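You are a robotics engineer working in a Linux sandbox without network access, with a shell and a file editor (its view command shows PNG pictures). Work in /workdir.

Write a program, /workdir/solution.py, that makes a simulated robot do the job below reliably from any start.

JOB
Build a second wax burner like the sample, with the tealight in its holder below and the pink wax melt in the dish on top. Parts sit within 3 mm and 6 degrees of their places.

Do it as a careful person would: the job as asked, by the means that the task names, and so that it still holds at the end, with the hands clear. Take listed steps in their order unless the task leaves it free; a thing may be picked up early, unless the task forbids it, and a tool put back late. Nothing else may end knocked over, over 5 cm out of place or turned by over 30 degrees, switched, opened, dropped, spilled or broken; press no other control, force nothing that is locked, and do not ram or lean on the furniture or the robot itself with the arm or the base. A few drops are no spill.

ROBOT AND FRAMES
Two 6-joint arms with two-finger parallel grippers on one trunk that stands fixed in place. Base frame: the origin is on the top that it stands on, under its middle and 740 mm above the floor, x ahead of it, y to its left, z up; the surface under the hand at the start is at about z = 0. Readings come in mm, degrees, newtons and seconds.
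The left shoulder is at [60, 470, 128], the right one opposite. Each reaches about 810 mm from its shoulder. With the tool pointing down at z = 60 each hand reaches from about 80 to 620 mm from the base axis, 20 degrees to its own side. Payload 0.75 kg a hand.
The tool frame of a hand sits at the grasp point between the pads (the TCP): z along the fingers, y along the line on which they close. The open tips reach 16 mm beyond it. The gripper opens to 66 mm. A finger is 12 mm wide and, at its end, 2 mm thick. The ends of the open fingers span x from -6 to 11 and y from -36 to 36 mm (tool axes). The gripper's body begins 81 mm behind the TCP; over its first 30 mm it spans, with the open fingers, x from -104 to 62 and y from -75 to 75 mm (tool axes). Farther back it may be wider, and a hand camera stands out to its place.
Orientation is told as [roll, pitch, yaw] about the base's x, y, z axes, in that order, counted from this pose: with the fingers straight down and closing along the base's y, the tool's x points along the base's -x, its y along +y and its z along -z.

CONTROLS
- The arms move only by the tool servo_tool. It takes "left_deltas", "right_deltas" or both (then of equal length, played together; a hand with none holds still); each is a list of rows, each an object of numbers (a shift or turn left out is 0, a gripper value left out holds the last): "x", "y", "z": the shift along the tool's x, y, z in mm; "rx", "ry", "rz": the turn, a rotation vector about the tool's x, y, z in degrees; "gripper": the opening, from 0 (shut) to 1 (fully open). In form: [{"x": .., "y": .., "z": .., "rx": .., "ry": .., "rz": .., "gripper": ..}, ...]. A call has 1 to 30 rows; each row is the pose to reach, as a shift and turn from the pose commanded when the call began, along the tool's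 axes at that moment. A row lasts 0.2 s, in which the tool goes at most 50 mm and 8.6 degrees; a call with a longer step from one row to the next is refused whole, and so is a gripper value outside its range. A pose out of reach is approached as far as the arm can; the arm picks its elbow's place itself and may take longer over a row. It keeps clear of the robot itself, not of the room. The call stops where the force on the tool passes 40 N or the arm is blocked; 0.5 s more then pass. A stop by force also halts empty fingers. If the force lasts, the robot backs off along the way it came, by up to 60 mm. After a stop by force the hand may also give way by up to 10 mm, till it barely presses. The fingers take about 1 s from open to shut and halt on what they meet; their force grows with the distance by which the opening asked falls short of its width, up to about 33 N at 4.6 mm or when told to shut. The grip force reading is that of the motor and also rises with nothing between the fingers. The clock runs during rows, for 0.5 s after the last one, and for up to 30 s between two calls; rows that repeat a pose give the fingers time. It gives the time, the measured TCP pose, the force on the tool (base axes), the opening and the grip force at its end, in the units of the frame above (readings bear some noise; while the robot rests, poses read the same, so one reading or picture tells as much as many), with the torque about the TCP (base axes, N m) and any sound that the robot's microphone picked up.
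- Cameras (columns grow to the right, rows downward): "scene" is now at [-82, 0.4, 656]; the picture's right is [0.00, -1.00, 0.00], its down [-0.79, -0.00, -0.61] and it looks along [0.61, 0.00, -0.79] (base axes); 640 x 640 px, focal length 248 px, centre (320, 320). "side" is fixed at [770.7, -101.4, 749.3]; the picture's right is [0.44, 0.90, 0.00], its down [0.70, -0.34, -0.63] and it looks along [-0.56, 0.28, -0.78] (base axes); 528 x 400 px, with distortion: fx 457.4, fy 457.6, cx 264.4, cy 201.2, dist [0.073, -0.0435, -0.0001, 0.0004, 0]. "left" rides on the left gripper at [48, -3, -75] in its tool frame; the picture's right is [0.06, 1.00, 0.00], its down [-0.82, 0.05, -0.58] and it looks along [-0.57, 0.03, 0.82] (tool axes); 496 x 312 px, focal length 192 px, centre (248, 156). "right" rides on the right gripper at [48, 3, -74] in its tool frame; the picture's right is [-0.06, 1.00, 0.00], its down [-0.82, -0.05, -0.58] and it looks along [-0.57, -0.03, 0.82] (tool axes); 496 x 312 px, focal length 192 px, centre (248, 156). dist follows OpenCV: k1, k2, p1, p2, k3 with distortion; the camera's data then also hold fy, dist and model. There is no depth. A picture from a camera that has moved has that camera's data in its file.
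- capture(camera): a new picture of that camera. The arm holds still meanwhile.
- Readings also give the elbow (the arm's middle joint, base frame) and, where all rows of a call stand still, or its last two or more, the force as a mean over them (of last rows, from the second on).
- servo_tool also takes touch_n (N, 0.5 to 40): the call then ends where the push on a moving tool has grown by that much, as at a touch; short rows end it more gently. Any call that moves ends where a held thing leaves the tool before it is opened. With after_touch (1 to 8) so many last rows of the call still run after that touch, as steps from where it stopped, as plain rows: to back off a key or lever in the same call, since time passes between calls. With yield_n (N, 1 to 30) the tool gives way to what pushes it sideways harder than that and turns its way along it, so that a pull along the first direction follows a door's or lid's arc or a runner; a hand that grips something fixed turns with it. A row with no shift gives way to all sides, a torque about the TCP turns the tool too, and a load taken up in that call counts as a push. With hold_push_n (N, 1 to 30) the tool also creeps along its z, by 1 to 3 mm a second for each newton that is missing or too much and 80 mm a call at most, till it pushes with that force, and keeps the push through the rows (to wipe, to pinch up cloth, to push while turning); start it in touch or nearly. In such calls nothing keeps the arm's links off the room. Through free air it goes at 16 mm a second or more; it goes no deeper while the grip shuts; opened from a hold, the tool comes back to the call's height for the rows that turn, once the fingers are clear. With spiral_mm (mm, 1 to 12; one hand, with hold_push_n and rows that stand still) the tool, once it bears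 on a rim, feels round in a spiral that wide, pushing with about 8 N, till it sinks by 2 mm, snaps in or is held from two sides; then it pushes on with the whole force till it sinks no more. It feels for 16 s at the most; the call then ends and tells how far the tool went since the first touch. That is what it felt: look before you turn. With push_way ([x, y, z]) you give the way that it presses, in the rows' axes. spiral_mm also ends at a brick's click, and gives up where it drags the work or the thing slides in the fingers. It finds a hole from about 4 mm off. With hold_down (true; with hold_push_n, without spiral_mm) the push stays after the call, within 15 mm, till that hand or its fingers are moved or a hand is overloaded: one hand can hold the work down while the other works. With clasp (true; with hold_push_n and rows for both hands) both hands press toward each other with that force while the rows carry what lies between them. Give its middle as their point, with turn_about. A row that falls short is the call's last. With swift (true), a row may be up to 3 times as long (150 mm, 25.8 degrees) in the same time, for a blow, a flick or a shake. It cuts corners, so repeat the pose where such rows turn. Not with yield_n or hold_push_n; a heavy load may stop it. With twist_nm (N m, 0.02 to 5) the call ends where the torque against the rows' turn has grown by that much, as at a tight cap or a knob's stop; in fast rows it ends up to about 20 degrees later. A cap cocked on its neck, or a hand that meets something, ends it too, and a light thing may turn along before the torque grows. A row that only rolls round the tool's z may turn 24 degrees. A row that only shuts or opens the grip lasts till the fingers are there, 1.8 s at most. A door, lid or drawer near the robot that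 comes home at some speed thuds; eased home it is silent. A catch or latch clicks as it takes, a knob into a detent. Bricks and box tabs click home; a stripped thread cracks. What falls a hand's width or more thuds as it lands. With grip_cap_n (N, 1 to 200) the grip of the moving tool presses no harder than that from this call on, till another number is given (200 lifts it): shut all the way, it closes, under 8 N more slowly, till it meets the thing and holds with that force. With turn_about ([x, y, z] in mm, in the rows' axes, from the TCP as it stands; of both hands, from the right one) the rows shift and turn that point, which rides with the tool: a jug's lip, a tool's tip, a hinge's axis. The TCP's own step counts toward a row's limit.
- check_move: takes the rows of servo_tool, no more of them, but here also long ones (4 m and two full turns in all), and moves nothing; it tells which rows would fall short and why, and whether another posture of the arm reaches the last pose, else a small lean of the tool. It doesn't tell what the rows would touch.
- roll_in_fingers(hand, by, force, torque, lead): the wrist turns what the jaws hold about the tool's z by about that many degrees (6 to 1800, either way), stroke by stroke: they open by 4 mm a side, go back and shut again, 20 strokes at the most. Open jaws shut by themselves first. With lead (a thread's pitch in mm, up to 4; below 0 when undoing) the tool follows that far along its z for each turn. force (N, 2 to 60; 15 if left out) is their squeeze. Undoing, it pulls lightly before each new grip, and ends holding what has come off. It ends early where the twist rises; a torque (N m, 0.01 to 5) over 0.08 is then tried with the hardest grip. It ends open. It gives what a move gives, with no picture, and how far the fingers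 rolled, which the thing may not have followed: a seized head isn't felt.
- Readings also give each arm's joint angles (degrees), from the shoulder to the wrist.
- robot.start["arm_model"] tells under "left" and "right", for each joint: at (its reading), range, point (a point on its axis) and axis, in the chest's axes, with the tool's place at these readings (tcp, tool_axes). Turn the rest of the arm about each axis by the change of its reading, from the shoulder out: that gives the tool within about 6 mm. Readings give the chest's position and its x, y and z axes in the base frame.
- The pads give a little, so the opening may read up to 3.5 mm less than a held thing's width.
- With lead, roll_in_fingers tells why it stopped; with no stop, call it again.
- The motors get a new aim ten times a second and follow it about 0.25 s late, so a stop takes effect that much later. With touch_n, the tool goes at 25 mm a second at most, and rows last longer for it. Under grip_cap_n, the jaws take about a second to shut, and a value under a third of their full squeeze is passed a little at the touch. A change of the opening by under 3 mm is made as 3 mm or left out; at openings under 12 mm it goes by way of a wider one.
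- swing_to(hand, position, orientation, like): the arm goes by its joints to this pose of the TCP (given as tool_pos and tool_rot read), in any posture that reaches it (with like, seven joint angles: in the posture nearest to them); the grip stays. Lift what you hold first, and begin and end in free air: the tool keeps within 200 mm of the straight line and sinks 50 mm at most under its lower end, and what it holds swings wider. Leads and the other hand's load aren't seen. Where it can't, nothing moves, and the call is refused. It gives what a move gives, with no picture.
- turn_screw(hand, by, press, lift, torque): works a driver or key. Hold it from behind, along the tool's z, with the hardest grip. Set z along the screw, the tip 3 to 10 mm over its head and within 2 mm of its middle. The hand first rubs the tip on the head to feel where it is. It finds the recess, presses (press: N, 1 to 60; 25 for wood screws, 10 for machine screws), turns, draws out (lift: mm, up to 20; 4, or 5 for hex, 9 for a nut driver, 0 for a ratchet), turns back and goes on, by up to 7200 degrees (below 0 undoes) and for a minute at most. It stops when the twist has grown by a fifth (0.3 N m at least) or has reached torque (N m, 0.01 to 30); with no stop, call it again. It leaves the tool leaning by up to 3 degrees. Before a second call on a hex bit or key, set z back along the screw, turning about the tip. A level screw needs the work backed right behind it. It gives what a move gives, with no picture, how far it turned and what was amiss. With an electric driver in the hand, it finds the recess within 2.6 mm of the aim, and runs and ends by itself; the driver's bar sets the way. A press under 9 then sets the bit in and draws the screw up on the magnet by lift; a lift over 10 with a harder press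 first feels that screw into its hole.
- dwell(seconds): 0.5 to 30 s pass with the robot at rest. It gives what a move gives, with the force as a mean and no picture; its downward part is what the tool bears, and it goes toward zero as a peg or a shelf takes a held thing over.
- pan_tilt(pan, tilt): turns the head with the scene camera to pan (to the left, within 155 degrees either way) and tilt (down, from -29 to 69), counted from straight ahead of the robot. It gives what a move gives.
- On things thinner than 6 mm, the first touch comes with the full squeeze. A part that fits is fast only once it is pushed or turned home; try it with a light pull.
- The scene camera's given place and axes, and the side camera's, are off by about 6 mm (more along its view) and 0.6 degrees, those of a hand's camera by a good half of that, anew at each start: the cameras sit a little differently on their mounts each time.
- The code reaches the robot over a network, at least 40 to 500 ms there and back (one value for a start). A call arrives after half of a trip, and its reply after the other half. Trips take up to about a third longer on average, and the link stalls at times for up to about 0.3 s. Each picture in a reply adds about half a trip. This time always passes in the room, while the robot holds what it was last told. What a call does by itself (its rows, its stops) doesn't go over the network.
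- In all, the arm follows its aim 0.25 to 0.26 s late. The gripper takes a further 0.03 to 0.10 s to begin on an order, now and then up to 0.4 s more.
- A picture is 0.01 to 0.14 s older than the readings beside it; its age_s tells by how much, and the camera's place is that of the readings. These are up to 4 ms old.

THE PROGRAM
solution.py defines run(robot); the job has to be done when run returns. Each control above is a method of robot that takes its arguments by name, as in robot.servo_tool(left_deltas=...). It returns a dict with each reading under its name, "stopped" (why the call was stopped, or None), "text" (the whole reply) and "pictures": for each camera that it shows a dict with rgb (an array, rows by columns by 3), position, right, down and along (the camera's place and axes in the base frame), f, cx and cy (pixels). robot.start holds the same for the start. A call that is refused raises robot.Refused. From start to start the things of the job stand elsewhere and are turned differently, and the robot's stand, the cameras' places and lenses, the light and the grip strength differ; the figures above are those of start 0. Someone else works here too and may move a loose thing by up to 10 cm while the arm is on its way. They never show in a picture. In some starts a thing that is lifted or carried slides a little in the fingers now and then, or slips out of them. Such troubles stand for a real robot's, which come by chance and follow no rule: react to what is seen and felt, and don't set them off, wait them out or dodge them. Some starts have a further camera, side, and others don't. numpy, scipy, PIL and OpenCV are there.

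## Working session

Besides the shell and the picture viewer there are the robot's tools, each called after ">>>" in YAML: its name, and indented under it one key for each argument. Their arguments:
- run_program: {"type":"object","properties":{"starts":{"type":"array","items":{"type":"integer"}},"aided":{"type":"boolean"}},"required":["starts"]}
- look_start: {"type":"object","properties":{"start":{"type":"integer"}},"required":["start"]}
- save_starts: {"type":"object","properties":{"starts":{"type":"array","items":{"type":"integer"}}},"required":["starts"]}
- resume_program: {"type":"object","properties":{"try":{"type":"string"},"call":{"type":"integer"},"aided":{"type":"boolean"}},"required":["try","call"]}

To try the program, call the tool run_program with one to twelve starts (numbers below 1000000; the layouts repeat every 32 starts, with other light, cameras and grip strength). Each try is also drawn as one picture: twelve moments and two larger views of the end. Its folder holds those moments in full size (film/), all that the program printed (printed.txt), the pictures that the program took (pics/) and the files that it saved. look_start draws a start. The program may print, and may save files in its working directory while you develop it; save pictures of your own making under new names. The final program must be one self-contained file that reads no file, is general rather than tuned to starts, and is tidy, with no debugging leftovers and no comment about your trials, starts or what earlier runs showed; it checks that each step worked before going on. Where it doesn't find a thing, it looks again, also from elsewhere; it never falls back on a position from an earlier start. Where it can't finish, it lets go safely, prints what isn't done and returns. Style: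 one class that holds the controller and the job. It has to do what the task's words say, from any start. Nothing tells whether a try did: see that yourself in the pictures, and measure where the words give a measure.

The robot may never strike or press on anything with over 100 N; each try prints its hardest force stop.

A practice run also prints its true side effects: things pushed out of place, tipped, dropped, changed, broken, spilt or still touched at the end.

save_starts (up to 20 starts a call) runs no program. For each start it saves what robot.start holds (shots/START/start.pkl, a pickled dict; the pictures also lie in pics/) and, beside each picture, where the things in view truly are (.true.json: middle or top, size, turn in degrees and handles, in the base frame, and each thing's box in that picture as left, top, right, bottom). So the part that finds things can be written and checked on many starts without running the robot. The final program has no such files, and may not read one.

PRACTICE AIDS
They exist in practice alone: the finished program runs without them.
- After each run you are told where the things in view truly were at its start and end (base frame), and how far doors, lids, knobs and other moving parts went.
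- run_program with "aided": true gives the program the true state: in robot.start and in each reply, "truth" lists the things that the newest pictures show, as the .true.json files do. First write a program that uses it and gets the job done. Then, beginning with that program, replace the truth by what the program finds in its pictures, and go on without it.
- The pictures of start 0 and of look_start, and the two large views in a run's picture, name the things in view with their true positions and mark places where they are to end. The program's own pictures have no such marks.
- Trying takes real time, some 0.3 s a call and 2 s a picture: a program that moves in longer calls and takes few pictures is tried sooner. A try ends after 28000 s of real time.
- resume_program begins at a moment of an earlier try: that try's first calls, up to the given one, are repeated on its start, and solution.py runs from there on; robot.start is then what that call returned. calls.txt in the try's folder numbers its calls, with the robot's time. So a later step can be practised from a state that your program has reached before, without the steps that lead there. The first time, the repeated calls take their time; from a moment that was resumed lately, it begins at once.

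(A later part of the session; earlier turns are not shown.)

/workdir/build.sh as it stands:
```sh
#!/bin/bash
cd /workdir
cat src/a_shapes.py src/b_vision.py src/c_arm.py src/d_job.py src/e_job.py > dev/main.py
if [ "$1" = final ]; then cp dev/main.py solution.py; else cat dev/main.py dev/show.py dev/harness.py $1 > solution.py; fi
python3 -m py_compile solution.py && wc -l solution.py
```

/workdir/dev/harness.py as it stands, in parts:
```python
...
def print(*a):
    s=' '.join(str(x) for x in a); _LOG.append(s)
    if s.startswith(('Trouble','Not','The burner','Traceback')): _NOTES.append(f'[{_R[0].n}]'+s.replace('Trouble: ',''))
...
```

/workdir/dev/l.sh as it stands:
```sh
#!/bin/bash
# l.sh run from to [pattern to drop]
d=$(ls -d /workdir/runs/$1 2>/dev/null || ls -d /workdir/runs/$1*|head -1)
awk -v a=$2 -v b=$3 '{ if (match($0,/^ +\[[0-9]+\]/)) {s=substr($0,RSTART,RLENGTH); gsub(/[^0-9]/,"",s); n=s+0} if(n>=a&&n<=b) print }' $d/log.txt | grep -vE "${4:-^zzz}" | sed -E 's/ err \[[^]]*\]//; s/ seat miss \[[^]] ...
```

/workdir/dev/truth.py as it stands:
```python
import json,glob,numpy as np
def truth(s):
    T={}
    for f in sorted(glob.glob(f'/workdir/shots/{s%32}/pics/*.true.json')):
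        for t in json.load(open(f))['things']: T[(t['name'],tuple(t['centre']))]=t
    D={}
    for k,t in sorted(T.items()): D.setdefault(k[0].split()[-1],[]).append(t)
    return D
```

```bash
cd /workdir && cat > dev/last.py <<'E'
import sys,glob,cv2,numpy as np,os
run=sys.argv[1]; tiles=[]
for d in sorted(glob.glob(f'/workdir/runs/{run}_start*')):
    p=[f for f in sorted(glob.glob(d+'/pics/*')) if f.endswith(('.png','.jpg')) and ('left' in f or 'right' in f)]
    cap=[int(l.split()[0]) for l in open(d+'/calls.txt') if 'capture' in l]
    q=[f for f in p if int(os.path.basename(f).split('_')[0])==cap[-1]] or p[-1:]
    im=cv2.imread(q[-1]); im=cv2.resize(im,(420,264)); cv2.putText(im,d.split('start')[-1]+' '+os.path.basename(q[-1]),(4,16),0,.5,(0,255,255),1); tiles.append(im)
while len(tiles)%3: tiles.append(tiles[0]*0)
cv2.imwrite('/workdir/pics/z.png',np.vstack([np.hstack(tiles[i:i+3]) for i in range(0,len(tiles),3)]))
E
python3 dev/last.py 022; ls runs/022_start107/pics | tail -4
```

```text
277_left.json
277_left.png
283_left.json
283_left.png
```

View /workdir/pics/z.png

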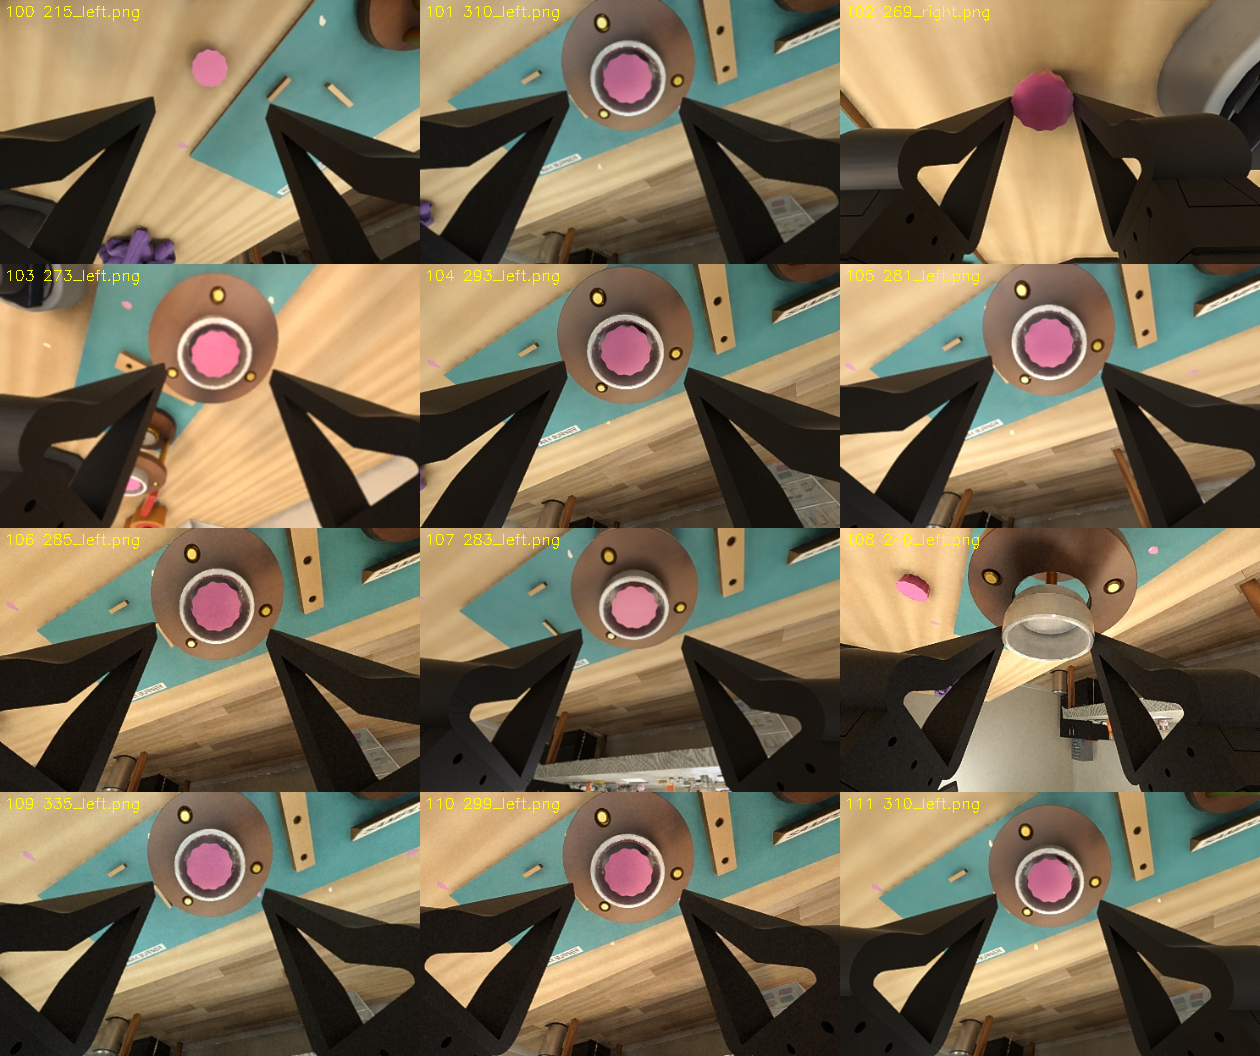

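```bash
cd /workdir && cat > dev/last.py <<'E'
import sys,glob,cv2,numpy as np,os
run=sys.argv[1]; tiles=[]
for d in sorted(glob.glob(f'/workdir/runs/{run}_start*')):
    if sys.argv[2:] and d.split('start')[-1] not in sys.argv[2:]: continue
    q=[f for f in sorted(glob.glob(d+'/pics/*.png')) if 'left' in f or 'right' in f][-1]
    im=cv2.imread(q); im=cv2.resize(im,(330,208)); cv2.putText(im,d.split('start')[-1]+' '+os.path.basename(q),(4,16),0,.5,(0,255,255),1); tiles.append(im)
while len(tiles)%3: tiles.append(tiles[0]*0)
cv2.imwrite('/workdir/pics/z.png',np.vstack([np.hstack(tiles[i:i+3]) for i in range(0,len(tiles),3)]))
E
python3 dev/last.py 022 100 102 108
```

```text
(no output)
```

View /workdir/pics/z.png

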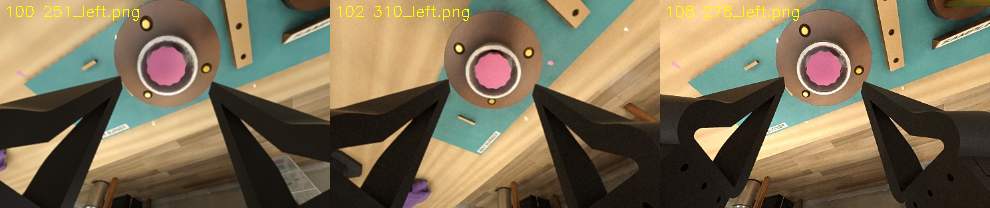

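>>> run_program:
  starts: [112,113,114,115,116,117,118,119,120,121,122,123]
  aided: false

```text
start 112: the program ran to its end; ended at 474 s after 256 calls; force stops 0; side effects: none; picture: runs/023_start112/film.png
truly, at the start (base frame, mm): burner base middle [358.0, 233.0, 18.0], turned 95.0 degrees; brass leg middle [420.0, 351.0, 65.0], turned 95.0 degrees; brass leg middle [370.0, 347.0, 65.0], turned 95.0 degrees; brass leg middle [320.0, 342.0, 65.0], turned 95.0 degrees; tealight holder middle [481.0, 361.0, 18.0], turned -146.0 degrees; white tealight middle [425.0, -124.0, 12.0], turned -137.0 degrees; burner ring middle [374.0, 92.0, 23.0], turned 95.0 degrees; melt dish middle [271.0, -123.0, 13.0], turned 167.0 degrees; pink wax melt middle [495.0, -14.0, 18.0], turned 13.0 degrees; purple t-shirt middle [335.0, -502.0, 33.0], its own corners (two of the hem, then the upper outer ends) [[361.0, -458.0, 35.0], [370.0, -481.0, 1.0], [328.0, -542.0, 1.0], [310.0, -385.0, 11.0]], the middle of its top edge [272.0, -495.0, 2.0], 18% lying open; sample burner middle [334.0, 460.0, 70.0], turned 95.0 degrees; teal kit board middle [396.0, 237.0, 15.0], turned 95.0 degrees
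truly, at the end (base frame, mm): burner base middle [358.0, 233.0, 18.0], turned 95.0 degrees; brass leg middle [376.0, 271.0, 67.0], turned 65.0 degrees; brass leg middle [383.0, 199.0, 67.0], turned 80.0 degrees; brass leg middle [317.0, 229.0, 67.0], turned 66.0 degrees; tealight holder middle [358.0, 233.0, 31.0], turned -145.0 degrees; white tealight middle [357.0, 233.0, 38.0], turned -89.0 degrees; burner ring middle [358.0, 233.0, 112.0], turned 95.0 degrees; melt dish middle [358.0, 233.0, 118.0], turned -163.0 degrees; pink wax melt middle [358.0, 233.0, 118.0], turned 95.0 degrees; sample burner middle [334.0, 460.0, 70.0], turned 95.0 degrees; purple t-shirt middle [335.0, -502.0, 33.0], its own corners (two of the hem, then the upper outer ends) [[361.0, -458.0, 35.0], [370.0, -481.0, 1.0], [328.0, -542.0, 1.0], [310.0, -385.0, 11.0]], the middle of its top edge [272.0, -495.0, 2.0], 18% lying open; teal kit board middle [396.0, 237.0, 15.0], turned 95.0 degrees; red tape gun middle [196.0, 729.0, 29.0], turned 100.0 degrees
The burner is built.

start 113: the program ran to its end; ended at 682 s after 350 calls; force stops 0; side effects: none; picture: runs/023_start113/film.png
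truly, at the start (base frame, mm): burner base middle [375.0, 152.0, 18.0], turned 86.0 degrees; brass leg middle [455.0, 259.0, 65.0], turned 86.0 degrees; brass leg middle [405.0, 262.0, 65.0], turned 86.0 degrees; brass leg middle [355.0, 265.0, 65.0], turned 86.0 degrees; tealight holder middle [471.0, 87.0, 18.0], turned 86.0 degrees; white tealight middle [470.0, 5.0, 21.0], turned 86.0 degrees; burner ring middle [369.0, 10.0, 23.0], turned 86.0 degrees; melt dish middle [348.0, -152.0, 21.0], turned 53.0 degrees; pink wax melt middle [492.0, -70.0, 18.0], turned 150.0 degrees; teal kit board middle [413.0, 149.0, 15.0], turned 86.0 degrees; sample burner middle [387.0, 379.0, 70.0], turned 86.0 degrees
truly, at the end (base frame, mm): burner base middle [375.0, 151.0, 18.0], turned 87.0 degrees; brass leg middle [399.0, 186.0, 67.0], turned 56.0 degrees; brass leg middle [394.0, 114.0, 67.0], turned 57.0 degrees; brass leg middle [333.0, 154.0, 67.0], turned 72.0 degrees; tealight holder middle [375.0, 152.0, 31.0], turned 67.0 degrees; white tealight middle [374.0, 152.0, 38.0], turned 73.0 degrees; burner ring middle [375.0, 151.0, 112.0], turned 87.0 degrees; melt dish middle [376.0, 150.0, 118.0], turned 129.0 degrees; pink wax melt middle [375.0, 151.0, 118.0], turned -123.0 degrees; purple t-shirt middle [334.0, -502.0, 33.0], its own corners (two of the hem, then the upper outer ends) [[361.0, -458.0, 35.0], [370.0, -481.0, 1.0], [328.0, -542.0, 1.0], [310.0, -385.0, 11.0]], the middle of its top edge [272.0, -495.0, 2.0], 18% lying open; sample burner middle [387.0, 379.0, 70.0], turned 86.0 degrees; teal kit board middle [413.0, 149.0, 15.0], turned 86.0 degrees
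Trouble: the holder lies otherwise than was thought
Trouble: the holder is not where it was
Trouble: the holder is not where it was
Trouble: the holder is not where it was
Trouble: the melt slipped out of the fingers
Trouble: the melt lies otherwise than was thought
Trouble: the melt slipped out of the fingers
The burner is built.

start 114: the program ran to its end; ended at 460 s after 250 calls; force stops 0; side effects: none; picture: runs/023_start114/film.png
truly, at the start (base frame, mm): burner base middle [371.0, 190.0, 18.0], turned 93.0 degrees; brass leg middle [439.0, 306.0, 65.0], turned 93.0 degrees; brass leg middle [389.0, 303.0, 65.0], turned 93.0 degrees; brass leg middle [339.0, 300.0, 65.0], turned 93.0 degrees; tealight holder middle [373.0, -61.0, 18.0], turned -58.0 degrees; white tealight middle [250.0, -69.0, 12.0], turned 155.0 degrees; burner ring middle [382.0, 48.0, 23.0], turned 93.0 degrees; melt dish middle [490.0, -123.0, 18.0], turned 83.0 degrees; pink wax melt middle [255.0, 2.0, 9.0], turned 82.0 degrees; sample burner middle [358.0, 418.0, 70.0], turned 93.0 degrees; teal kit board middle [409.0, 192.0, 15.0], turned 93.0 degrees
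truly, at the end (base frame, mm): burner base middle [372.0, 190.0, 18.0], turned 93.0 degrees; brass leg middle [391.0, 227.0, 67.0], turned 63.0 degrees; brass leg middle [395.0, 154.0, 67.0], turned 77.0 degrees; brass leg middle [330.0, 188.0, 67.0], turned 78.0 degrees; tealight holder middle [372.0, 190.0, 31.0], turned -14.0 degrees; white tealight middle [372.0, 189.0, 38.0], turned -176.0 degrees; burner ring middle [372.0, 189.0, 112.0], turned 93.0 degrees; melt dish middle [372.0, 189.0, 118.0], turned 159.0 degrees; pink wax melt middle [371.0, 190.0, 118.0], turned 123.0 degrees; sample burner middle [358.0, 418.0, 70.0], turned 93.0 degrees; purple t-shirt middle [334.0, -502.0, 33.0], its own corners (two of the hem, then the upper outer ends) [[361.0, -458.0, 35.0], [370.0, -481.0, 1.0], [328.0, -542.0, 1.0], [310.0, -385.0, 11.0]], the middle of its top edge [272.0, -495.0, 2.0], 18% lying open; teal kit board middle [409.0, 192.0, 15.0], turned 93.0 degrees; red tape gun middle [196.0, 729.0, 29.0], turned 100.0 degrees
The burner is built.

start 115: the program ran to its end; ended at 420 s after 216 calls; force stops 0; side effects: none; picture: runs/023_start115/film.png
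truly, at the start (base frame, mm): burner base middle [214.0, 110.0, 18.0], turned -91.0 degrees; brass leg middle [140.0, -2.0, 65.0], turned -91.0 degrees; brass leg middle [190.0, -2.0, 65.0], turned -91.0 degrees; brass leg middle [240.0, -3.0, 65.0], turned -91.0 degrees; tealight holder middle [36.0, -95.0, 9.0], turned -112.0 degrees; white tealight middle [79.0, 284.0, 21.0], turned -119.0 degrees; burner ring middle [212.0, 252.0, 23.0], turned -91.0 degrees; melt dish middle [259.0, 378.0, 22.0], turned -109.0 degrees; pink wax melt middle [184.0, 379.0, 18.0], turned 56.0 degrees; red tape gun middle [354.0, -479.0, 29.0], turned -80.0 degrees; brown shipping carton left top flap middle [220.0, -610.0, 9.0], turned to 0.0 degrees (shut 90.0, open 0.0); brown shipping carton front top flap middle [224.0, -645.0, 2.0], turned to 0.0 degrees (shut 90.0, open 0.0); brown shipping carton left wall middle [130.0, -610.0, 9.0], turned to 2.0 degrees (shut 90.0, open 0.0); carton leaflet middle [619.0, -730.0, 133.0], turned -90.0 degrees; tealight box middle [350.0, -820.0, 18.0], turned -87.0 degrees; teal kit board middle [176.0, 110.0, 15.0], turned -91.0 degrees
truly, at the end (base frame, mm): burner base middle [214.0, 109.0, 18.0], turned -91.0 degrees; brass leg middle [193.0, 74.0, 67.0], turned -76.0 degrees; brass leg middle [194.0, 146.0, 67.0], turned -106.0 degrees; brass leg middle [256.0, 108.0, 67.0], turned 180.0 degrees; tealight holder middle [215.0, 110.0, 31.0], turned 174.0 degrees; white tealight middle [215.0, 110.0, 38.0], turned -106.0 degrees; burner ring middle [214.0, 109.0, 112.0], turned -92.0 degrees; melt dish middle [215.0, 109.0, 118.0], turned -139.0 degrees; pink wax melt middle [215.0, 110.0, 118.0], turned 28.0 degrees; red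 tape gun middle [354.0, -479.0, 29.0], turned -80.0 degrees; brown shipping carton left top flap middle [220.0, -610.0, 9.0], turned to 0.0 degrees (shut 90.0, open 0.0); brown shipping carton front top flap middle [224.0, -645.0, 2.0], turned to 0.0 degrees (shut 90.0, open 0.0); brown shipping carton left wall middle [130.0, -610.0, 9.0], turned to 2.0 degrees (shut 90.0, open 0.0); purple t-shirt middle [215.0, 752.0, 33.0], its own corners (two of the hem, then the upper outer ends) [[189.0, 708.0, 35.0], [180.0, 731.0, 1.0], [222.0, 792.0, 1.0], [240.0, 635.0, 11.0]], the middle of its top edge [278.0, 745.0, 2.0], 18% lying open; brown shipping carton left bottom flap middle [40.0, -610.0, 9.0], turned to 0.0 degrees (shut 90.0, open 0.0); sample burner middle [214.0, -118.0, 70.0], turned -91.0 degrees
truly, parts that move: brown shipping carton left top flap turns from 90 (shut) to 0 (open) degrees: 0 at the start, 0 to 0 on the way, 0 at the end; brown shipping carton front top flap turns from 90 (shut) to 0 (open) degrees: 0 at the start, 0 to 0 on the way, 0 at the end; brown shipping carton left wall turns from 90 (shut) to 0 (open) degrees: 2 at the start, 2 to 2 on the way, 2 at the end; brown shipping carton left bottom flap turns from 90 (shut) to 0 (open) degrees: 0 at the start, 0 to 0 on the way, 0 at the end
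The burner is built.

start 116: the program ran to its end; ended at 423 s after 268 calls; force stops 0; side effects: none; picture: runs/023_start116/film.png
truly, at the start (base frame, mm): burner base middle [343.0, 214.0, 18.0], turned 88.0 degrees; brass leg middle [419.0, 323.0, 65.0], turned 88.0 degrees; brass leg middle [369.0, 325.0, 65.0], turned 88.0 degrees; brass leg middle [319.0, 326.0, 65.0], turned 88.0 degrees; tealight holder middle [501.0, 322.0, 15.0], turned 30.0 degrees; white tealight middle [486.0, 11.0, 19.0], turned -67.0 degrees; burner ring middle [342.0, 72.0, 23.0], turned 88.0 degrees; melt dish middle [278.0, -45.0, 22.0], turned 65.0 degrees; pink wax melt middle [423.0, -62.0, 18.0], turned 54.0 degrees; sample burner middle [347.0, 442.0, 70.0], turned 88.0 degrees; teal kit board middle [381.0, 212.0, 15.0], turned 88.0 degrees; red tape gun middle [196.0, 729.0, 29.0], turned 100.0 degrees
truly, at the end (base frame, mm): burner base middle [343.0, 214.0, 18.0], turned 88.0 degrees; brass leg middle [365.0, 249.0, 67.0], turned 43.0 degrees; brass leg middle [363.0, 177.0, 67.0], turned 73.0 degrees; brass leg middle [301.0, 215.0, 67.0], turned 74.0 degrees; tealight holder middle [343.0, 215.0, 31.0], turned -16.0 degrees; white tealight middle [342.0, 215.0, 38.0], turned 75.0 degrees; burner ring middle [343.0, 214.0, 112.0], turned 88.0 degrees; melt dish middle [343.0, 215.0, 118.0], turned 65.0 degrees; pink wax melt middle [342.0, 215.0, 118.0], turned 88.0 degrees; sample burner middle [347.0, 442.0, 70.0], turned 88.0 degrees; purple t-shirt middle [334.0, -502.0, 33.0], its own corners (two of the hem, then the upper outer ends) [[361.0, -458.0, 35.0], [370.0, -481.0, 1.0], [328.0, -542.0, 1.0], [310.0, -385.0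, 11.0]], the middle of its top edge [272.0, -495.0, 2.0], 18% lying open; teal kit board middle [381.0, 212.0, 15.0], turned 88.0 degrees; red tape gun middle [196.0, 729.0, 29.0], turned 100.0 degrees
The burner is built.

start 117: the program ran to its end; ended at 530 s after 308 calls; force stops 0; side effects: none; picture: runs/023_start117/film.png
truly, at the start (base frame, mm): burner base middle [352.0, 182.0, 18.0], turned 89.0 degrees; brass leg middle [426.0, 293.0, 65.0], turned 89.0 degrees; brass leg middle [376.0, 293.0, 65.0], turned 89.0 degrees; brass leg middle [326.0, 294.0, 65.0], turned 89.0 degrees; tealight holder middle [505.0, 14.0, 15.0], turned 71.0 degrees; white tealight middle [513.0, 305.0, 16.0], turned 43.0 degrees; burner ring middle [353.0, 40.0, 23.0], turned 89.0 degrees; melt dish middle [366.0, -129.0, 20.0], turned -2.0 degrees; pink wax melt middle [457.0, -148.0, 9.0], turned -148.0 degrees; sample burner middle [352.0, 410.0, 70.0], turned 89.0 degrees; teal kit board middle [390.0, 181.0, 15.0], turned 89.0 degrees
truly, at the end (base frame, mm): burner base middle [352.0, 182.0, 18.0], turned 90.0 degrees; brass leg middle [373.0, 218.0, 67.0], turned 59.0 degrees; brass leg middle [373.0, 145.0, 67.0], turned 74.0 degrees; brass leg middle [310.0, 182.0, 67.0], turned 75.0 degrees; tealight holder middle [351.0, 182.0, 31.0], turned 102.0 degrees; white tealight middle [351.0, 182.0, 38.0], turned -38.0 degrees; burner ring middle [352.0, 182.0, 112.0], turned 90.0 degrees; melt dish middle [352.0, 182.0, 118.0], turned 74.0 degrees; pink wax melt middle [352.0, 183.0, 118.0], turned -61.0 degrees; sample burner middle [352.0, 410.0, 70.0], turned 89.0 degrees; purple t-shirt middle [334.0, -502.0, 33.0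], its own corners (two of the hem, then the upper outer ends) [[361.0, -458.0, 35.0], [370.0, -481.0, 1.0], [328.0, -542.0, 1.0], [310.0, -385.0, 11.0]], the middle of its top edge [272.0, -495.0, 2.0], 18% lying open; teal kit board middle [390.0, 181.0, 15.0], turned 89.0 degrees; red tape gun middle [196.0, 729.0, 29.0], turned 100.0 degrees
Trouble: the leg 2 slipped out of the fingers
Trouble: the melt is not where it was
The burner is built.

start 118: the program ran to its end; ended at 579 s after 279 calls; force stops 0; side effects: none; picture: runs/023_start118/film.png
truly, at the start (base frame, mm): burner base middle [363.0, 155.0, 18.0], turned 88.0 degrees; brass leg middle [440.0, 265.0, 65.0], turned 88.0 degrees; brass leg middle [390.0, 266.0, 65.0], turned 88.0 degrees; brass leg middle [340.0, 268.0, 65.0], turned 88.0 degrees; tealight holder middle [510.0, -126.0, 14.0], turned -8.0 degrees; white tealight middle [467.0, 59.0, 21.0], turned 8.0 degrees; burner ring middle [361.0, 13.0, 23.0], turned 88.0 degrees; melt dish middle [245.0, -146.0, 13.0], turned -138.0 degrees; pink wax melt middle [372.0, -120.0, 18.0], turned -112.0 degrees; sample burner middle [369.0, 383.0, 70.0], turned 88.0 degrees; teal kit board middle [401.0, 154.0, 15.0], turned 88.0 degrees
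truly, at the end (base frame, mm): burner base middle [364.0, 156.0, 18.0], turned 87.0 degrees; brass leg middle [386.0, 191.0, 67.0], turned 58.0 degrees; brass leg middle [383.0, 119.0, 67.0], turned 72.0 degrees; brass leg middle [322.0, 157.0, 67.0], turned 73.0 degrees; tealight holder middle [363.0, 155.0, 31.0], turned 53.0 degrees; white tealight middle [363.0, 155.0, 38.0], turned 8.0 degrees; burner ring middle [363.0, 156.0, 112.0], turned 88.0 degrees; melt dish middle [363.0, 157.0, 118.0], turned -122.0 degrees; pink wax melt middle [363.0, 158.0, 118.0], turned -33.0 degrees; sample burner middle [369.0, 383.0, 70.0], turned 88.0 degrees; purple t-shirt middle [334.0, -502.0, 33.0], its own corners (two of the hem, then the upper outer ends) [[361.0, -458.0, 35.0], [370.0, -481.0, 1.0], [328.0, -542.0, 1.0], [310.0, -385.0, 11.0]], the middle of its top edge [272.0, -495.0, 2.0], 18% lying open; red tape gun middle [196.0, 729.0, 29.0], turned 100.0 degrees; teal kit board middle [401.0, 154.0, 15.0], turned 88.0 degrees
The burner is built.

start 119: the program ran to its end; ended at 465 s after 297 calls; force stops 0; side effects: none; picture: runs/023_start119/film.png
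truly, at the start (base frame, mm): burner base middle [362.0, 202.0, 18.0], turned 86.0 degrees; brass leg middle [442.0, 309.0, 65.0], turned 86.0 degrees; brass leg middle [392.0, 312.0, 65.0], turned 86.0 degrees; brass leg middle [342.0, 315.0, 65.0], turned 86.0 degrees; tealight holder middle [463.0, -149.0, 9.0], turned -105.0 degrees; white tealight middle [503.0, 371.0, 21.0], turned -122.0 degrees; burner ring middle [356.0, 60.0, 23.0], turned 86.0 degrees; melt dish middle [298.0, -108.0, 19.0], turned 104.0 degrees; pink wax melt middle [376.0, -147.0, 9.0], turned 88.0 degrees; teal kit board middle [400.0, 199.0, 15.0], turned 86.0 degrees; sample burner middle [375.0, 429.0, 70.0], turned 86.0 degrees
truly, at the end (base frame, mm): burner base middle [362.0, 202.0, 18.0], turned 86.0 degrees; brass leg middle [385.0, 237.0, 67.0], turned 100.0 degrees; brass leg middle [381.0, 164.0, 67.0], turned 71.0 degrees; brass leg middle [320.0, 204.0, 67.0], turned 57.0 degrees; tealight holder middle [362.0, 202.0, 31.0], turned -46.0 degrees; white tealight middle [362.0, 202.0, 38.0], turned -154.0 degrees; burner ring middle [362.0, 202.0, 112.0], turned 86.0 degrees; melt dish middle [362.0, 202.0, 118.0], turned 133.0 degrees; pink wax melt middle [362.0, 203.0, 118.0], turned 116.0 degrees; sample burner middle [375.0, 429.0, 70.0], turned 86.0 degrees; purple t-shirt middle [334.0, -502.0, 33.0], its own corners (two of the hem, then the upper outer ends) [[361.0, -458.0, 35.0], [370.0, -481.0, 1.0], [328.0, -542.0, 1.0], [310.0, -385.0, 11.0]], the middle of its top edge [272.0, -495.0, 2.0], 18% lying open; teal kit board middle [400.0, 199.0, 15.0], turned 86.0 degrees; red tape gun middle [196.0, 729.0, 29.0], turned 100.0 degrees
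Trouble: the holder is not where it was
The burner is built.

start 120: the program ran to its end; ended at 513 s after 257 calls; force stops 0; side effects: none; picture: runs/023_start120/film.png
truly, at the start (base frame, mm): burner base middle [378.0, 163.0, 18.0], turned 88.0 degrees; brass leg middle [455.0, 272.0, 65.0], turned 88.0 degrees; brass leg middle [405.0, 274.0, 65.0], turned 88.0 degrees; brass leg middle [355.0, 276.0, 65.0], turned 88.0 degrees; tealight holder middle [253.0, 274.0, 9.0], turned -35.0 degrees; white tealight middle [499.0, -42.0, 21.0], turned 30.0 degrees; burner ring middle [376.0, 21.0, 23.0], turned 88.0 degrees; melt dish middle [492.0, -150.0, 20.0], turned -109.0 degrees; pink wax melt middle [388.0, -85.0, 18.0], turned 167.0 degrees; sample burner middle [384.0, 391.0, 70.0], turned 88.0 degrees; teal kit board middle [416.0, 162.0, 15.0], turned 88.0 degrees
truly, at the end (base frame, mm): burner base middle [378.0, 163.0, 18.0], turned 88.0 degrees; brass leg middle [400.0, 199.0, 67.0], turned 58.0 degrees; brass leg middle [398.0, 125.0, 67.0], turned 73.0 degrees; brass leg middle [336.0, 164.0, 67.0], turned 73.0 degrees; tealight holder middle [378.0, 162.0, 31.0], turned -50.0 degrees; white tealight middle [378.0, 163.0, 38.0], turned 61.0 degrees; burner ring middle [379.0, 162.0, 112.0], turned 88.0 degrees; melt dish middle [379.0, 162.0, 118.0], turned -15.0 degrees; pink wax melt middle [378.0, 162.0, 118.0], turned -92.0 degrees; sample burner middle [384.0, 391.0, 70.0], turned 88.0 degrees; purple t-shirt middle [334.0, -502.0, 33.0], its own corners (two of the hem, then the upper outer ends) [[361.0, -458.0, 35.0], [370.0, -481.0, 1.0], [328.0, -542.0, 1.0], [310.0, -385.0, 11.0]], the middle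 of its top edge [272.0, -495.0, 2.0], 18% lying open; red tape gun middle [196.0, 729.0, 29.0], turned 100.0 degrees; teal kit board middle [416.0, 162.0, 15.0], turned 88.0 degrees
The burner is built.

start 121: the program ran to its end; ended at 445 s after 284 calls; force stops 0; side effects: none; picture: runs/023_start121/film.png
truly, at the start (base frame, mm): burner base middle [373.0, 212.0, 18.0], turned 82.0 degrees; brass leg middle [462.0, 313.0, 65.0], turned 82.0 degrees; brass leg middle [412.0, 320.0, 65.0], turned 82.0 degrees; brass leg middle [363.0, 327.0, 65.0], turned 82.0 degrees; tealight holder middle [518.0, 317.0, 18.0], turned 2.0 degrees; white tealight middle [502.0, 37.0, 18.0], turned 164.0 degrees; burner ring middle [356.0, 72.0, 23.0], turned 82.0 degrees; melt dish middle [286.0, -72.0, 22.0], turned 153.0 degrees; pink wax melt middle [480.0, -27.0, 18.0], turned -7.0 degrees; purple t-shirt middle [335.0, -502.0, 33.0], its own corners (two of the hem, then the upper outer ends) [[361.0, -458.0, 35.0], [370.0, -481.0, 1.0], [328.0, -542.0, 1.0], [310.0, -385.0, 11.0]], the middle of its top edge [272.0, -495.0, 2.0], 18% lying open; sample burner middle [404.0, 438.0, 70.0], turned 82.0 degrees; teal kit board middle [411.0, 207.0, 15.0], turned 82.0 degrees
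truly, at the end (base frame, mm): burner base middle [374.0, 213.0, 18.0], turned 82.0 degrees; brass leg middle [400.0, 245.0, 67.0], turned 96.0 degrees; brass leg middle [389.0, 174.0, 67.0], turned 66.0 degrees; brass leg middle [332.0, 219.0, 67.0], turned 67.0 degrees; tealight holder middle [374.0, 213.0, 31.0], turned 5.0 degrees; white tealight middle [374.0, 212.0, 38.0], turned -63.0 degrees; burner ring middle [374.0, 213.0, 112.0], turned 82.0 degrees; melt dish middle [375.0, 212.0, 118.0], turned 154.0 degrees; pink wax melt middle [375.0, 213.0, 118.0], turned 82.0 degrees; sample burner middle [404.0, 438.0, 70.0], turned 82.0 degrees; purple t-shirt middle [335.0, -502.0, 33.0], its own corners (two of the hem, then the upper outer ends) [[361.0, -458.0, 35.0], [370.0, -481.0, 1.0], [328.0, -542.0, 1.0], [310.0, -385.0, 11.0]], the middle of its top edge [272.0, -495.0, 2.0], 18% lying open; teal kit board middle [411.0, 207.0, 15.0], turned 82.0 degrees; red tape gun middle [196.0, 729.0, 29.0], turned 100.0 degrees
Trouble: the holder slipped out of the fingers
Trouble: the melt slipped out of the fingers
The burner is built.

start 122: the program ran to its end; ended at 370 s after 244 calls; force stops 0; side effects: none; picture: runs/023_start122/film.png
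truly, at the start (base frame, mm): burner base middle [339.0, 199.0, 18.0], turned 87.0 degrees; brass leg middle [417.0, 307.0, 65.0], turned 87.0 degrees; brass leg middle [368.0, 310.0, 65.0], turned 87.0 degrees; brass leg middle [318.0, 312.0, 65.0], turned 87.0 degrees; tealight holder middle [446.0, 183.0, 18.0], turned 179.0 degrees; white tealight middle [433.0, 10.0, 21.0], turned 103.0 degrees; burner ring middle [334.0, 57.0, 23.0], turned 87.0 degrees; melt dish middle [264.0, -83.0, 22.0], turned -16.0 degrees; pink wax melt middle [450.0, -86.0, 18.0], turned -120.0 degrees; teal kit board middle [377.0, 197.0, 15.0], turned 87.0 degrees; sample burner middle [349.0, 427.0, 70.0], turned 87.0 degrees
truly, at the end (base frame, mm): burner base middle [339.0, 199.0, 18.0], turned 87.0 degrees; brass leg middle [362.0, 234.0, 67.0], turned 42.0 degrees; brass leg middle [358.0, 162.0, 67.0], turned 72.0 degrees; brass leg middle [297.0, 201.0, 67.0], turned 73.0 degrees; tealight holder middle [339.0, 199.0, 31.0], turned 164.0 degrees; white tealight middle [338.0, 199.0, 38.0], turned 101.0 degrees; burner ring middle [339.0, 199.0, 112.0], turned 87.0 degrees; melt dish middle [339.0, 199.0, 118.0], turned 44.0 degrees; pink wax melt middle [339.0, 200.0, 118.0], turned -33.0 degrees; sample burner middle [349.0, 427.0, 70.0], turned 87.0 degrees; purple t-shirt middle [334.0, -502.0, 33.0], its own corners (two of the hem, then the upper outer ends) [[361.0, -458.0, 35.0], [370.0, -481.0, 1.0], [328.0, -542.0, 1.0], [310.0, -385.0, 11.0]], the middle of its top edge [272.0, -495.0, 2.0], 18% lying open; teal kit board middle [377.0, 197.0, 15.0], turned 87.0 degrees; red tape gun middle [196.0, 729.0, 29.0], turned 100.0 degrees
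The burner is built.

start 123: the program ran to its end; ended at 391 s after 245 calls; force stops 0; side effects: none; picture: runs/023_start123/film.png
truly, at the start (base frame, mm): burner base middle [210.0, 9.0, 18.0], turned -92.0 degrees; brass leg middle [134.0, -101.0, 65.0], turned -92.0 degrees; brass leg middle [184.0, -103.0, 65.0], turned -92.0 degrees; brass leg middle [234.0, -104.0, 65.0], turned -92.0 degrees; tealight holder middle [112.0, 70.0, 18.0], turned -92.0 degrees; white tealight middle [92.0, -116.0, 21.0], turned 79.0 degrees; burner ring middle [211.0, 151.0, 23.0], turned -92.0 degrees; melt dish middle [227.0, 287.0, 22.0], turned 81.0 degrees; pink wax melt middle [91.0, 166.0, 18.0], turned 110.0 degrees; teal kit board middle [172.0, 10.0, 15.0], turned -92.0 degrees; sample burner middle [206.0, -219.0, 70.0], turned -92.0 degrees
truly, at the end (base frame, mm): burner base middle [211.0, 9.0, 18.0], turned -91.0 degrees; brass leg middle [189.0, -27.0, 67.0], turned -106.0 degrees; brass leg middle [190.0, 46.0, 67.0], turned -106.0 degrees; brass leg middle [252.0, 8.0, 67.0], turned -77.0 degrees; tealight holder middle [211.0, 9.0, 31.0], turned -105.0 degrees; white tealight middle [211.0, 8.0, 38.0], turned 108.0 degrees; burner ring middle [210.0, 9.0, 112.0], turned -91.0 degrees; melt dish middle [211.0, 9.0, 118.0], turned 67.0 degrees; pink wax melt middle [210.0, 10.0, 118.0], turned 118.0 degrees; red tape gun middle [354.0, -529.0, 29.0], turned -80.0 degrees; brown shipping carton left top flap middle [220.0, -660.0, 9.0], turned to 0.0 degrees (shut 90.0, open 0.0); sample burner middle [206.0, -219.0, 70.0], turned -92.0 degrees; purple t-shirt middle [215.0, 702.0, 33.0], its own corners (two of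 the hem, then the upper outer ends) [[189.0, 658.0, 35.0], [180.0, 681.0, 1.0], [222.0, 742.0, 1.0], [239.0, 585.0, 11.0]], the middle of its top edge [278.0, 696.0, 2.0], 18% lying open; brown shipping carton front top flap middle [224.0, -695.0, 2.0], turned to 0.0 degrees (shut 90.0, open 0.0); brown shipping carton left wall middle [130.0, -660.0, 9.0], turned to 2.0 degrees (shut 90.0, open 0.0); brown shipping carton left bottom flap middle [40.0, -660.0, 9.0], turned to 0.0 degrees (shut 90.0, open 0.0)
truly, parts that move: brown shipping carton left top flap turns from 90 (shut) to 0 (open) degrees: 0 at the start, 0 to 0 on the way, 0 at the end; brown shipping carton front top flap turns from 90 (shut) to 0 (open) degrees: 0 at the start, 0 to 0 on the way, 0 at the end; brown shipping carton left wall turns from 90 (shut) to 0 (open) degrees: 2 at the start, 2 to 2 on the way, 2 at the end; brown shipping carton left bottom flap turns from 90 (shut) to 0 (open) degrees: 0 at the start, 0 to 0 on the way, 0 at the end
Trouble: the ring slipped out of the fingers
Trouble: the ring slipped out of the fingers
The burner is built.
```

```bash
cd /workdir && cat > dev/seq.py <<'E'
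import sys,glob,cv2,numpy as np,os
d=f'/workdir/runs/{sys.argv[1]}'; a,b=int(sys.argv[2]),int(sys.argv[3]); tiles=[]
for q in sorted(glob.glob(d+'/pics/*.png')):
    n=int(os.path.basename(q).split('_')[0])
    if a<=n<=b:
        im=cv2.imread(q)
        if 'scene' in q: im=im[160:480,60:570]
        im=cv2.resize(im,(300,189)); cv2.putText(im,os.path.basename(q)[:-4],(4,14),0,.5,(0,255,255),1); tiles.append(im)
print(len(tiles))
tiles=tiles[:20]
while len(tiles)%4: tiles.append(tiles[0]*0)
cv2.imwrite('/workdir/pics/z.png',np.vstack([np.hstack(tiles[i:i+4]) for i in range(0,len(tiles),4)]))
E
ls runs/023_start113/pics/*.png | xargs -n1 basename | sed 's/.png//' | tr '\n' ' '; python3 dev/seq.py 023_start113 15 85
```

```text
000_left 000_right 000_scene 000_side 007_scene 011_left 013_left 014_left 017_left 019_left 027_right 029_right 030_right 033_right 035_right 039_scene 042_left 045_left 049_scene 052_left 054_left 058_scene 060_scene 062_scene 064_left 067_left 069_left 073_left 075_left 079_left 081_left 083_left 086_left 091_left 094_left 097_left 100_left 104_left 106_left 111_left 113_left 119_left 121_left 124_left 127_left 130_left 132_left 136_left 138_left 144_left 146_left 149_left 151_left 155_left 157_left 162_left 165_left 167_left 173_left 175_left 179_left 181_left 185_left 187_left 190_left 193_left 196_left 198_left 203_left 206_left 210_left 213_left 216_left 219_left 223_left 225_left 227_left 232_left 235_left 240_right 242_right 245_right 248_right 250_right 255_right 257_right 262_right 267_left 269_left 271_left 274_left 276_left 280_left 283_left 288_left 290_left 295_right 298_right 300_right 304_right 309_right 312_right 317_left 322_left 325_left 328_left 333_left 337_right 341_right 344_right 347_right 349_right 354_right 356_right 361_right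 365_left 370_left 372_left 375_left 377_left 381_left 383_left 387_left 393_left 24
```

View /workdir/pics/z.png

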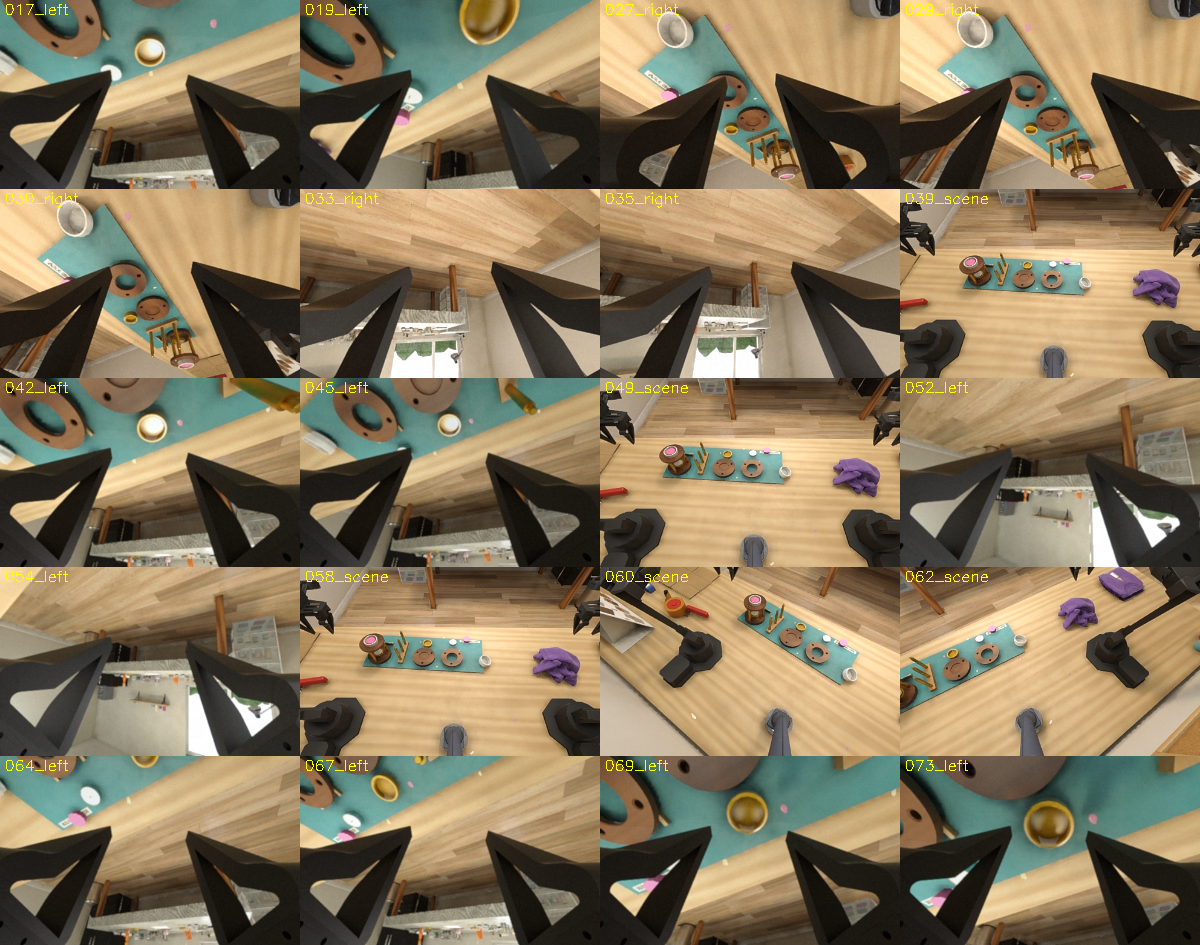

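```bash
cd /workdir && cp solution.py dev/final_v4.py && ./build.sh
```

```text
1851 solution.py
```

>>> run_program:
  starts: [113,121]
  aided: true

```text
start 113: the program ran to its end; ended at 486 s after 267 calls; force stops 0; side effects: none; picture: runs/024_start113/film.png
truly, at the start (base frame, mm): burner base middle [375.0, 152.0, 18.0], turned 86.0 degrees; brass leg middle [455.0, 259.0, 65.0], turned 86.0 degrees; brass leg middle [405.0, 262.0, 65.0], turned 86.0 degrees; brass leg middle [355.0, 265.0, 65.0], turned 86.0 degrees; tealight holder middle [471.0, 87.0, 18.0], turned 86.0 degrees; white tealight middle [470.0, 5.0, 21.0], turned 86.0 degrees; burner ring middle [369.0, 10.0, 23.0], turned 86.0 degrees; melt dish middle [348.0, -152.0, 21.0], turned 53.0 degrees; pink wax melt middle [492.0, -70.0, 18.0], turned 150.0 degrees; teal kit board middle [413.0, 149.0, 15.0], turned 86.0 degrees; sample burner middle [387.0, 379.0, 70.0], turned 86.0 degrees
truly, at the end (base frame, mm): burner base middle [375.0, 151.0, 18.0], turned 86.0 degrees; brass leg middle [398.0, 187.0, 67.0], turned 79.0 degrees; brass leg middle [394.0, 114.0, 67.0], turned 71.0 degrees; brass leg middle [333.0, 154.0, 67.0], turned 72.0 degrees; tealight holder middle [375.0, 151.0, 31.0], turned 86.0 degrees; white tealight middle [375.0, 152.0, 38.0], turned 73.0 degrees; burner ring middle [375.0, 151.0, 112.0], turned 86.0 degrees; melt dish middle [374.0, 151.0, 118.0], turned 114.0 degrees; pink wax melt middle [374.0, 151.0, 118.0], turned -93.0 degrees; purple t-shirt middle [334.0, -502.0, 33.0], its own corners (two of the hem, then the upper outer ends) [[361.0, -458.0, 35.0], [370.0, -481.0, 1.0], [328.0, -542.0, 1.0],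 [310.0, -385.0, 11.0]], the middle of its top edge [272.0, -495.0, 2.0], 18% lying open; sample burner middle [387.0, 379.0, 70.0], turned 86.0 degrees; red tape gun middle [196.0, 729.0, 29.0], turned 100.0 degrees; teal kit board middle [413.0, 149.0, 15.0], turned 86.0 degrees
[267]The burner is built. calls 267 time 485.5 cpu 41

start 121: the program ran to its end; ended at 386 s after 244 calls; force stops 0; side effects: none; picture: runs/024_start121/film.png
truly, at the start (base frame, mm): burner base middle [373.0, 212.0, 18.0], turned 82.0 degrees; brass leg middle [462.0, 313.0, 65.0], turned 82.0 degrees; brass leg middle [412.0, 320.0, 65.0], turned 82.0 degrees; brass leg middle [363.0, 327.0, 65.0], turned 82.0 degrees; tealight holder middle [518.0, 317.0, 18.0], turned 2.0 degrees; white tealight middle [502.0, 37.0, 18.0], turned 164.0 degrees; burner ring middle [356.0, 72.0, 23.0], turned 82.0 degrees; melt dish middle [286.0, -72.0, 22.0], turned 153.0 degrees; pink wax melt middle [480.0, -27.0, 18.0], turned -7.0 degrees; purple t-shirt middle [335.0, -502.0, 33.0], its own corners (two of the hem, then the upper outer ends) [[361.0, -458.0, 35.0], [370.0, -481.0, 1.0], [328.0, -542.0, 1.0], [310.0, -385.0, 11.0]], the middle of its top edge [272.0, -495.0, 2.0], 18% lying open; sample burner middle [404.0, 438.0, 70.0], turned 82.0 degrees; teal kit board middle [411.0, 207.0, 15.0], turned 82.0 degrees
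truly, at the end (base frame, mm): burner base middle [374.0, 213.0, 18.0], turned 82.0 degrees; brass leg middle [400.0, 246.0, 67.0], turned 82.0 degrees; brass leg middle [389.0, 173.0, 67.0], turned 67.0 degrees; brass leg middle [332.0, 219.0, 67.0], turned 67.0 degrees; tealight holder middle [373.0, 213.0, 31.0], turned 4.0 degrees; white tealight middle [373.0, 213.0, 38.0], turned -66.0 degrees; burner ring middle [374.0, 212.0, 112.0], turned 82.0 degrees; melt dish middle [374.0, 213.0, 118.0], turned 153.0 degrees; pink wax melt middle [374.0, 213.0, 118.0], turned 52.0 degrees; sample burner middle [404.0, 438.0, 70.0], turned 82.0 degrees; purple t-shirt middle [335.0, -502.0, 33.0], its own corners (two of the hem, then the upper outer ends) [[361.0, -458.0, 35.0], [370.0, -481.0, 1.0], [328.0, -542.0, 1.0], [310.0, -385.0, 11.0]], the middle of its top edge [272.0, -495.0, 2.0], 18% lying open; teal kit board middle [411.0, 207.0, 15.0], turned 82.0 degrees; red tape gun middle [196.0, 729.0, 29.0], turned 100.0 degrees
[244]The burner is built. calls 244 time 385.8 cpu 46
```

```bash
cd /workdir && cat dev/hv.py | head -40; cat runs/023_start113/pics/042_left.json | head -c 500; echo; dev/l.sh 024_start113 5 16 | cut -c1-170
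```

```text
# head-view survey on logged runs
from fp import *
from truth import truth
class B(BurnerBuilder):
    def follow(s,*a,**k): pass
    def park(s,a): pass
    def picture(s,c): return s.pic
def one(r):
    f=list(picfiles(r).values())[0]; j=json.load(open(f[:-4]+'.json')); j['rgb']=cv2.imread(f)[...,::-1]
    b=B(Fake(JOB.robot.start)); b.pic=j; t=time.time(); b.survey(); s=int(r.split('start')[1])
    T=truth(s); bd=(T.get('board') or T['base'])[0]; KT=frame((*bd['centre'][:2],0),(0,0,bd['yaw']))@frame((0,0 if 'board' in T else -38,0)); out=[]
    for p in b.parts:
        if p.name in('holder','tealight','dish','melt'):
            if p.pose is None: out.append(p.name+' NONE')
            elif p.name in T:
                e=length((carry(p.pose,(0,0,p.shape.height/2))-carry(inverse(KT),T[p.name][0]['centre']))[:2])
                if e>7: out.append(f'{p.name} {e:.0f}')
    return f'{r} {out} {time.time()-t:.1f}' if out else ''
if __name__=='__main__':
    from multiprocessing import Pool
    R=[d.split('/')[-1] for d in sorted(glob.glob('/workdir/runs/0'+(sys.argv[1] if sys.argv[1:] else '1[5-9]')+'_*'))]
    print(len(R),*[s for s in Pool(2).map(one,R,1) if s],sep='\n')
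{"position": [386.0, 189.8, 199.6], "right": [0.4858, 0.8739, 0.015], "down": [0.5978, -0.3446, 0.7238], "along": [0.6377, -0.3427, -0.6899], "f": 191.5, "cx": 248.0, "cy": 156.0, "age_s": 0.04}
 [6] travel n=17 miss [-1.7 2.3 -1.5 -0.4 -0.7 0.2] F [-0.2 1.3 0.5] w 66.1
 [7] grip 40 -> 40.0 force 0.1
 [9] grip 66 -> 66.1 force 0.2
 [11] look left calibrate tool [-3.9 49.2 204.] w 66.1 corr [-13.9 -4.5 0.2 -1.7 3.3 -2.] hits 709/734 base:1.00/182 leg 2:0.88/97 leg 3:0.90/97 ring:0.98/133
 holder at [-58. -61.6 9.] ax(0.0,-0.0) TRUE-est [0.2 -0.6 0.1] tilt 0 base [0.1 0.1 -0.]
 mount left [49.9 -2.1 -75.5]
 [12] travel n=7 miss [-1.5 0.6 0.6 0.1 -0.2 -0.1] F [-0.6 -0.4 -0.2] w 66.1
 [13] look left inspect tool [-43.6 -36.6 132.4] w 66.1 corr [1.5 -0.7 0.1 -0.3 -0.1 -0.] hits 207/213 ring:0.95/120
 holder at [-58. -61.6 9.] ax(0.0,-0.0) TRUE-est [0.2 -0.6 0.1] tilt 0 base [0.1 0.1 -0.]
 search tealight True [-140.5 -66.7 9.] ax(-0.0,0.0) 0.91/65 TRUE [-139.7 -66.9 21.] tilt 0
 search holder True [-58. -62.6 9.] ax(-0.0,-0.0) 0.99/132 TRUE [-57.8 -62.2 18.] tilt 0
 plan holder left cost 8 q [42.2 41.5 64.7 0.4 65.5 -5.3] lean 12 spot None 0.4s
== holder pick 13 27.1
 [14] travel n=5 miss [-1.8 1.1 0.3 0.2 0.3 0.] F [0.2 -1.1 1.1] w 66.1
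 [15] look left pick tool [-53.6 -56.2 78.2] w 66.1 corr [0.6 -0.3 0.2 0.1 -0.1 0.1] hits 339/353 holder:0.99/130 tealight:0.83/48 ring:0.95/100
 holder at [-57.9 -62.5 9.] ax(-0.0,0.0) TRUE-est [0.1 0.3 0.1] tilt 0 base [0.1 0.1 -0.]
 [16] settle n=3 miss [0. 0.6 0.7 0.2 -0.2 -0.2] F [-2.5 2. -0.9] w 66.1
```

>>> save_starts:
  starts: [113]

```text
shots/113: start.pkl, pics/000_scene.true.json, pics/000_right.true.json, pics/000_left.true.json, pics/000_side.true.json
```

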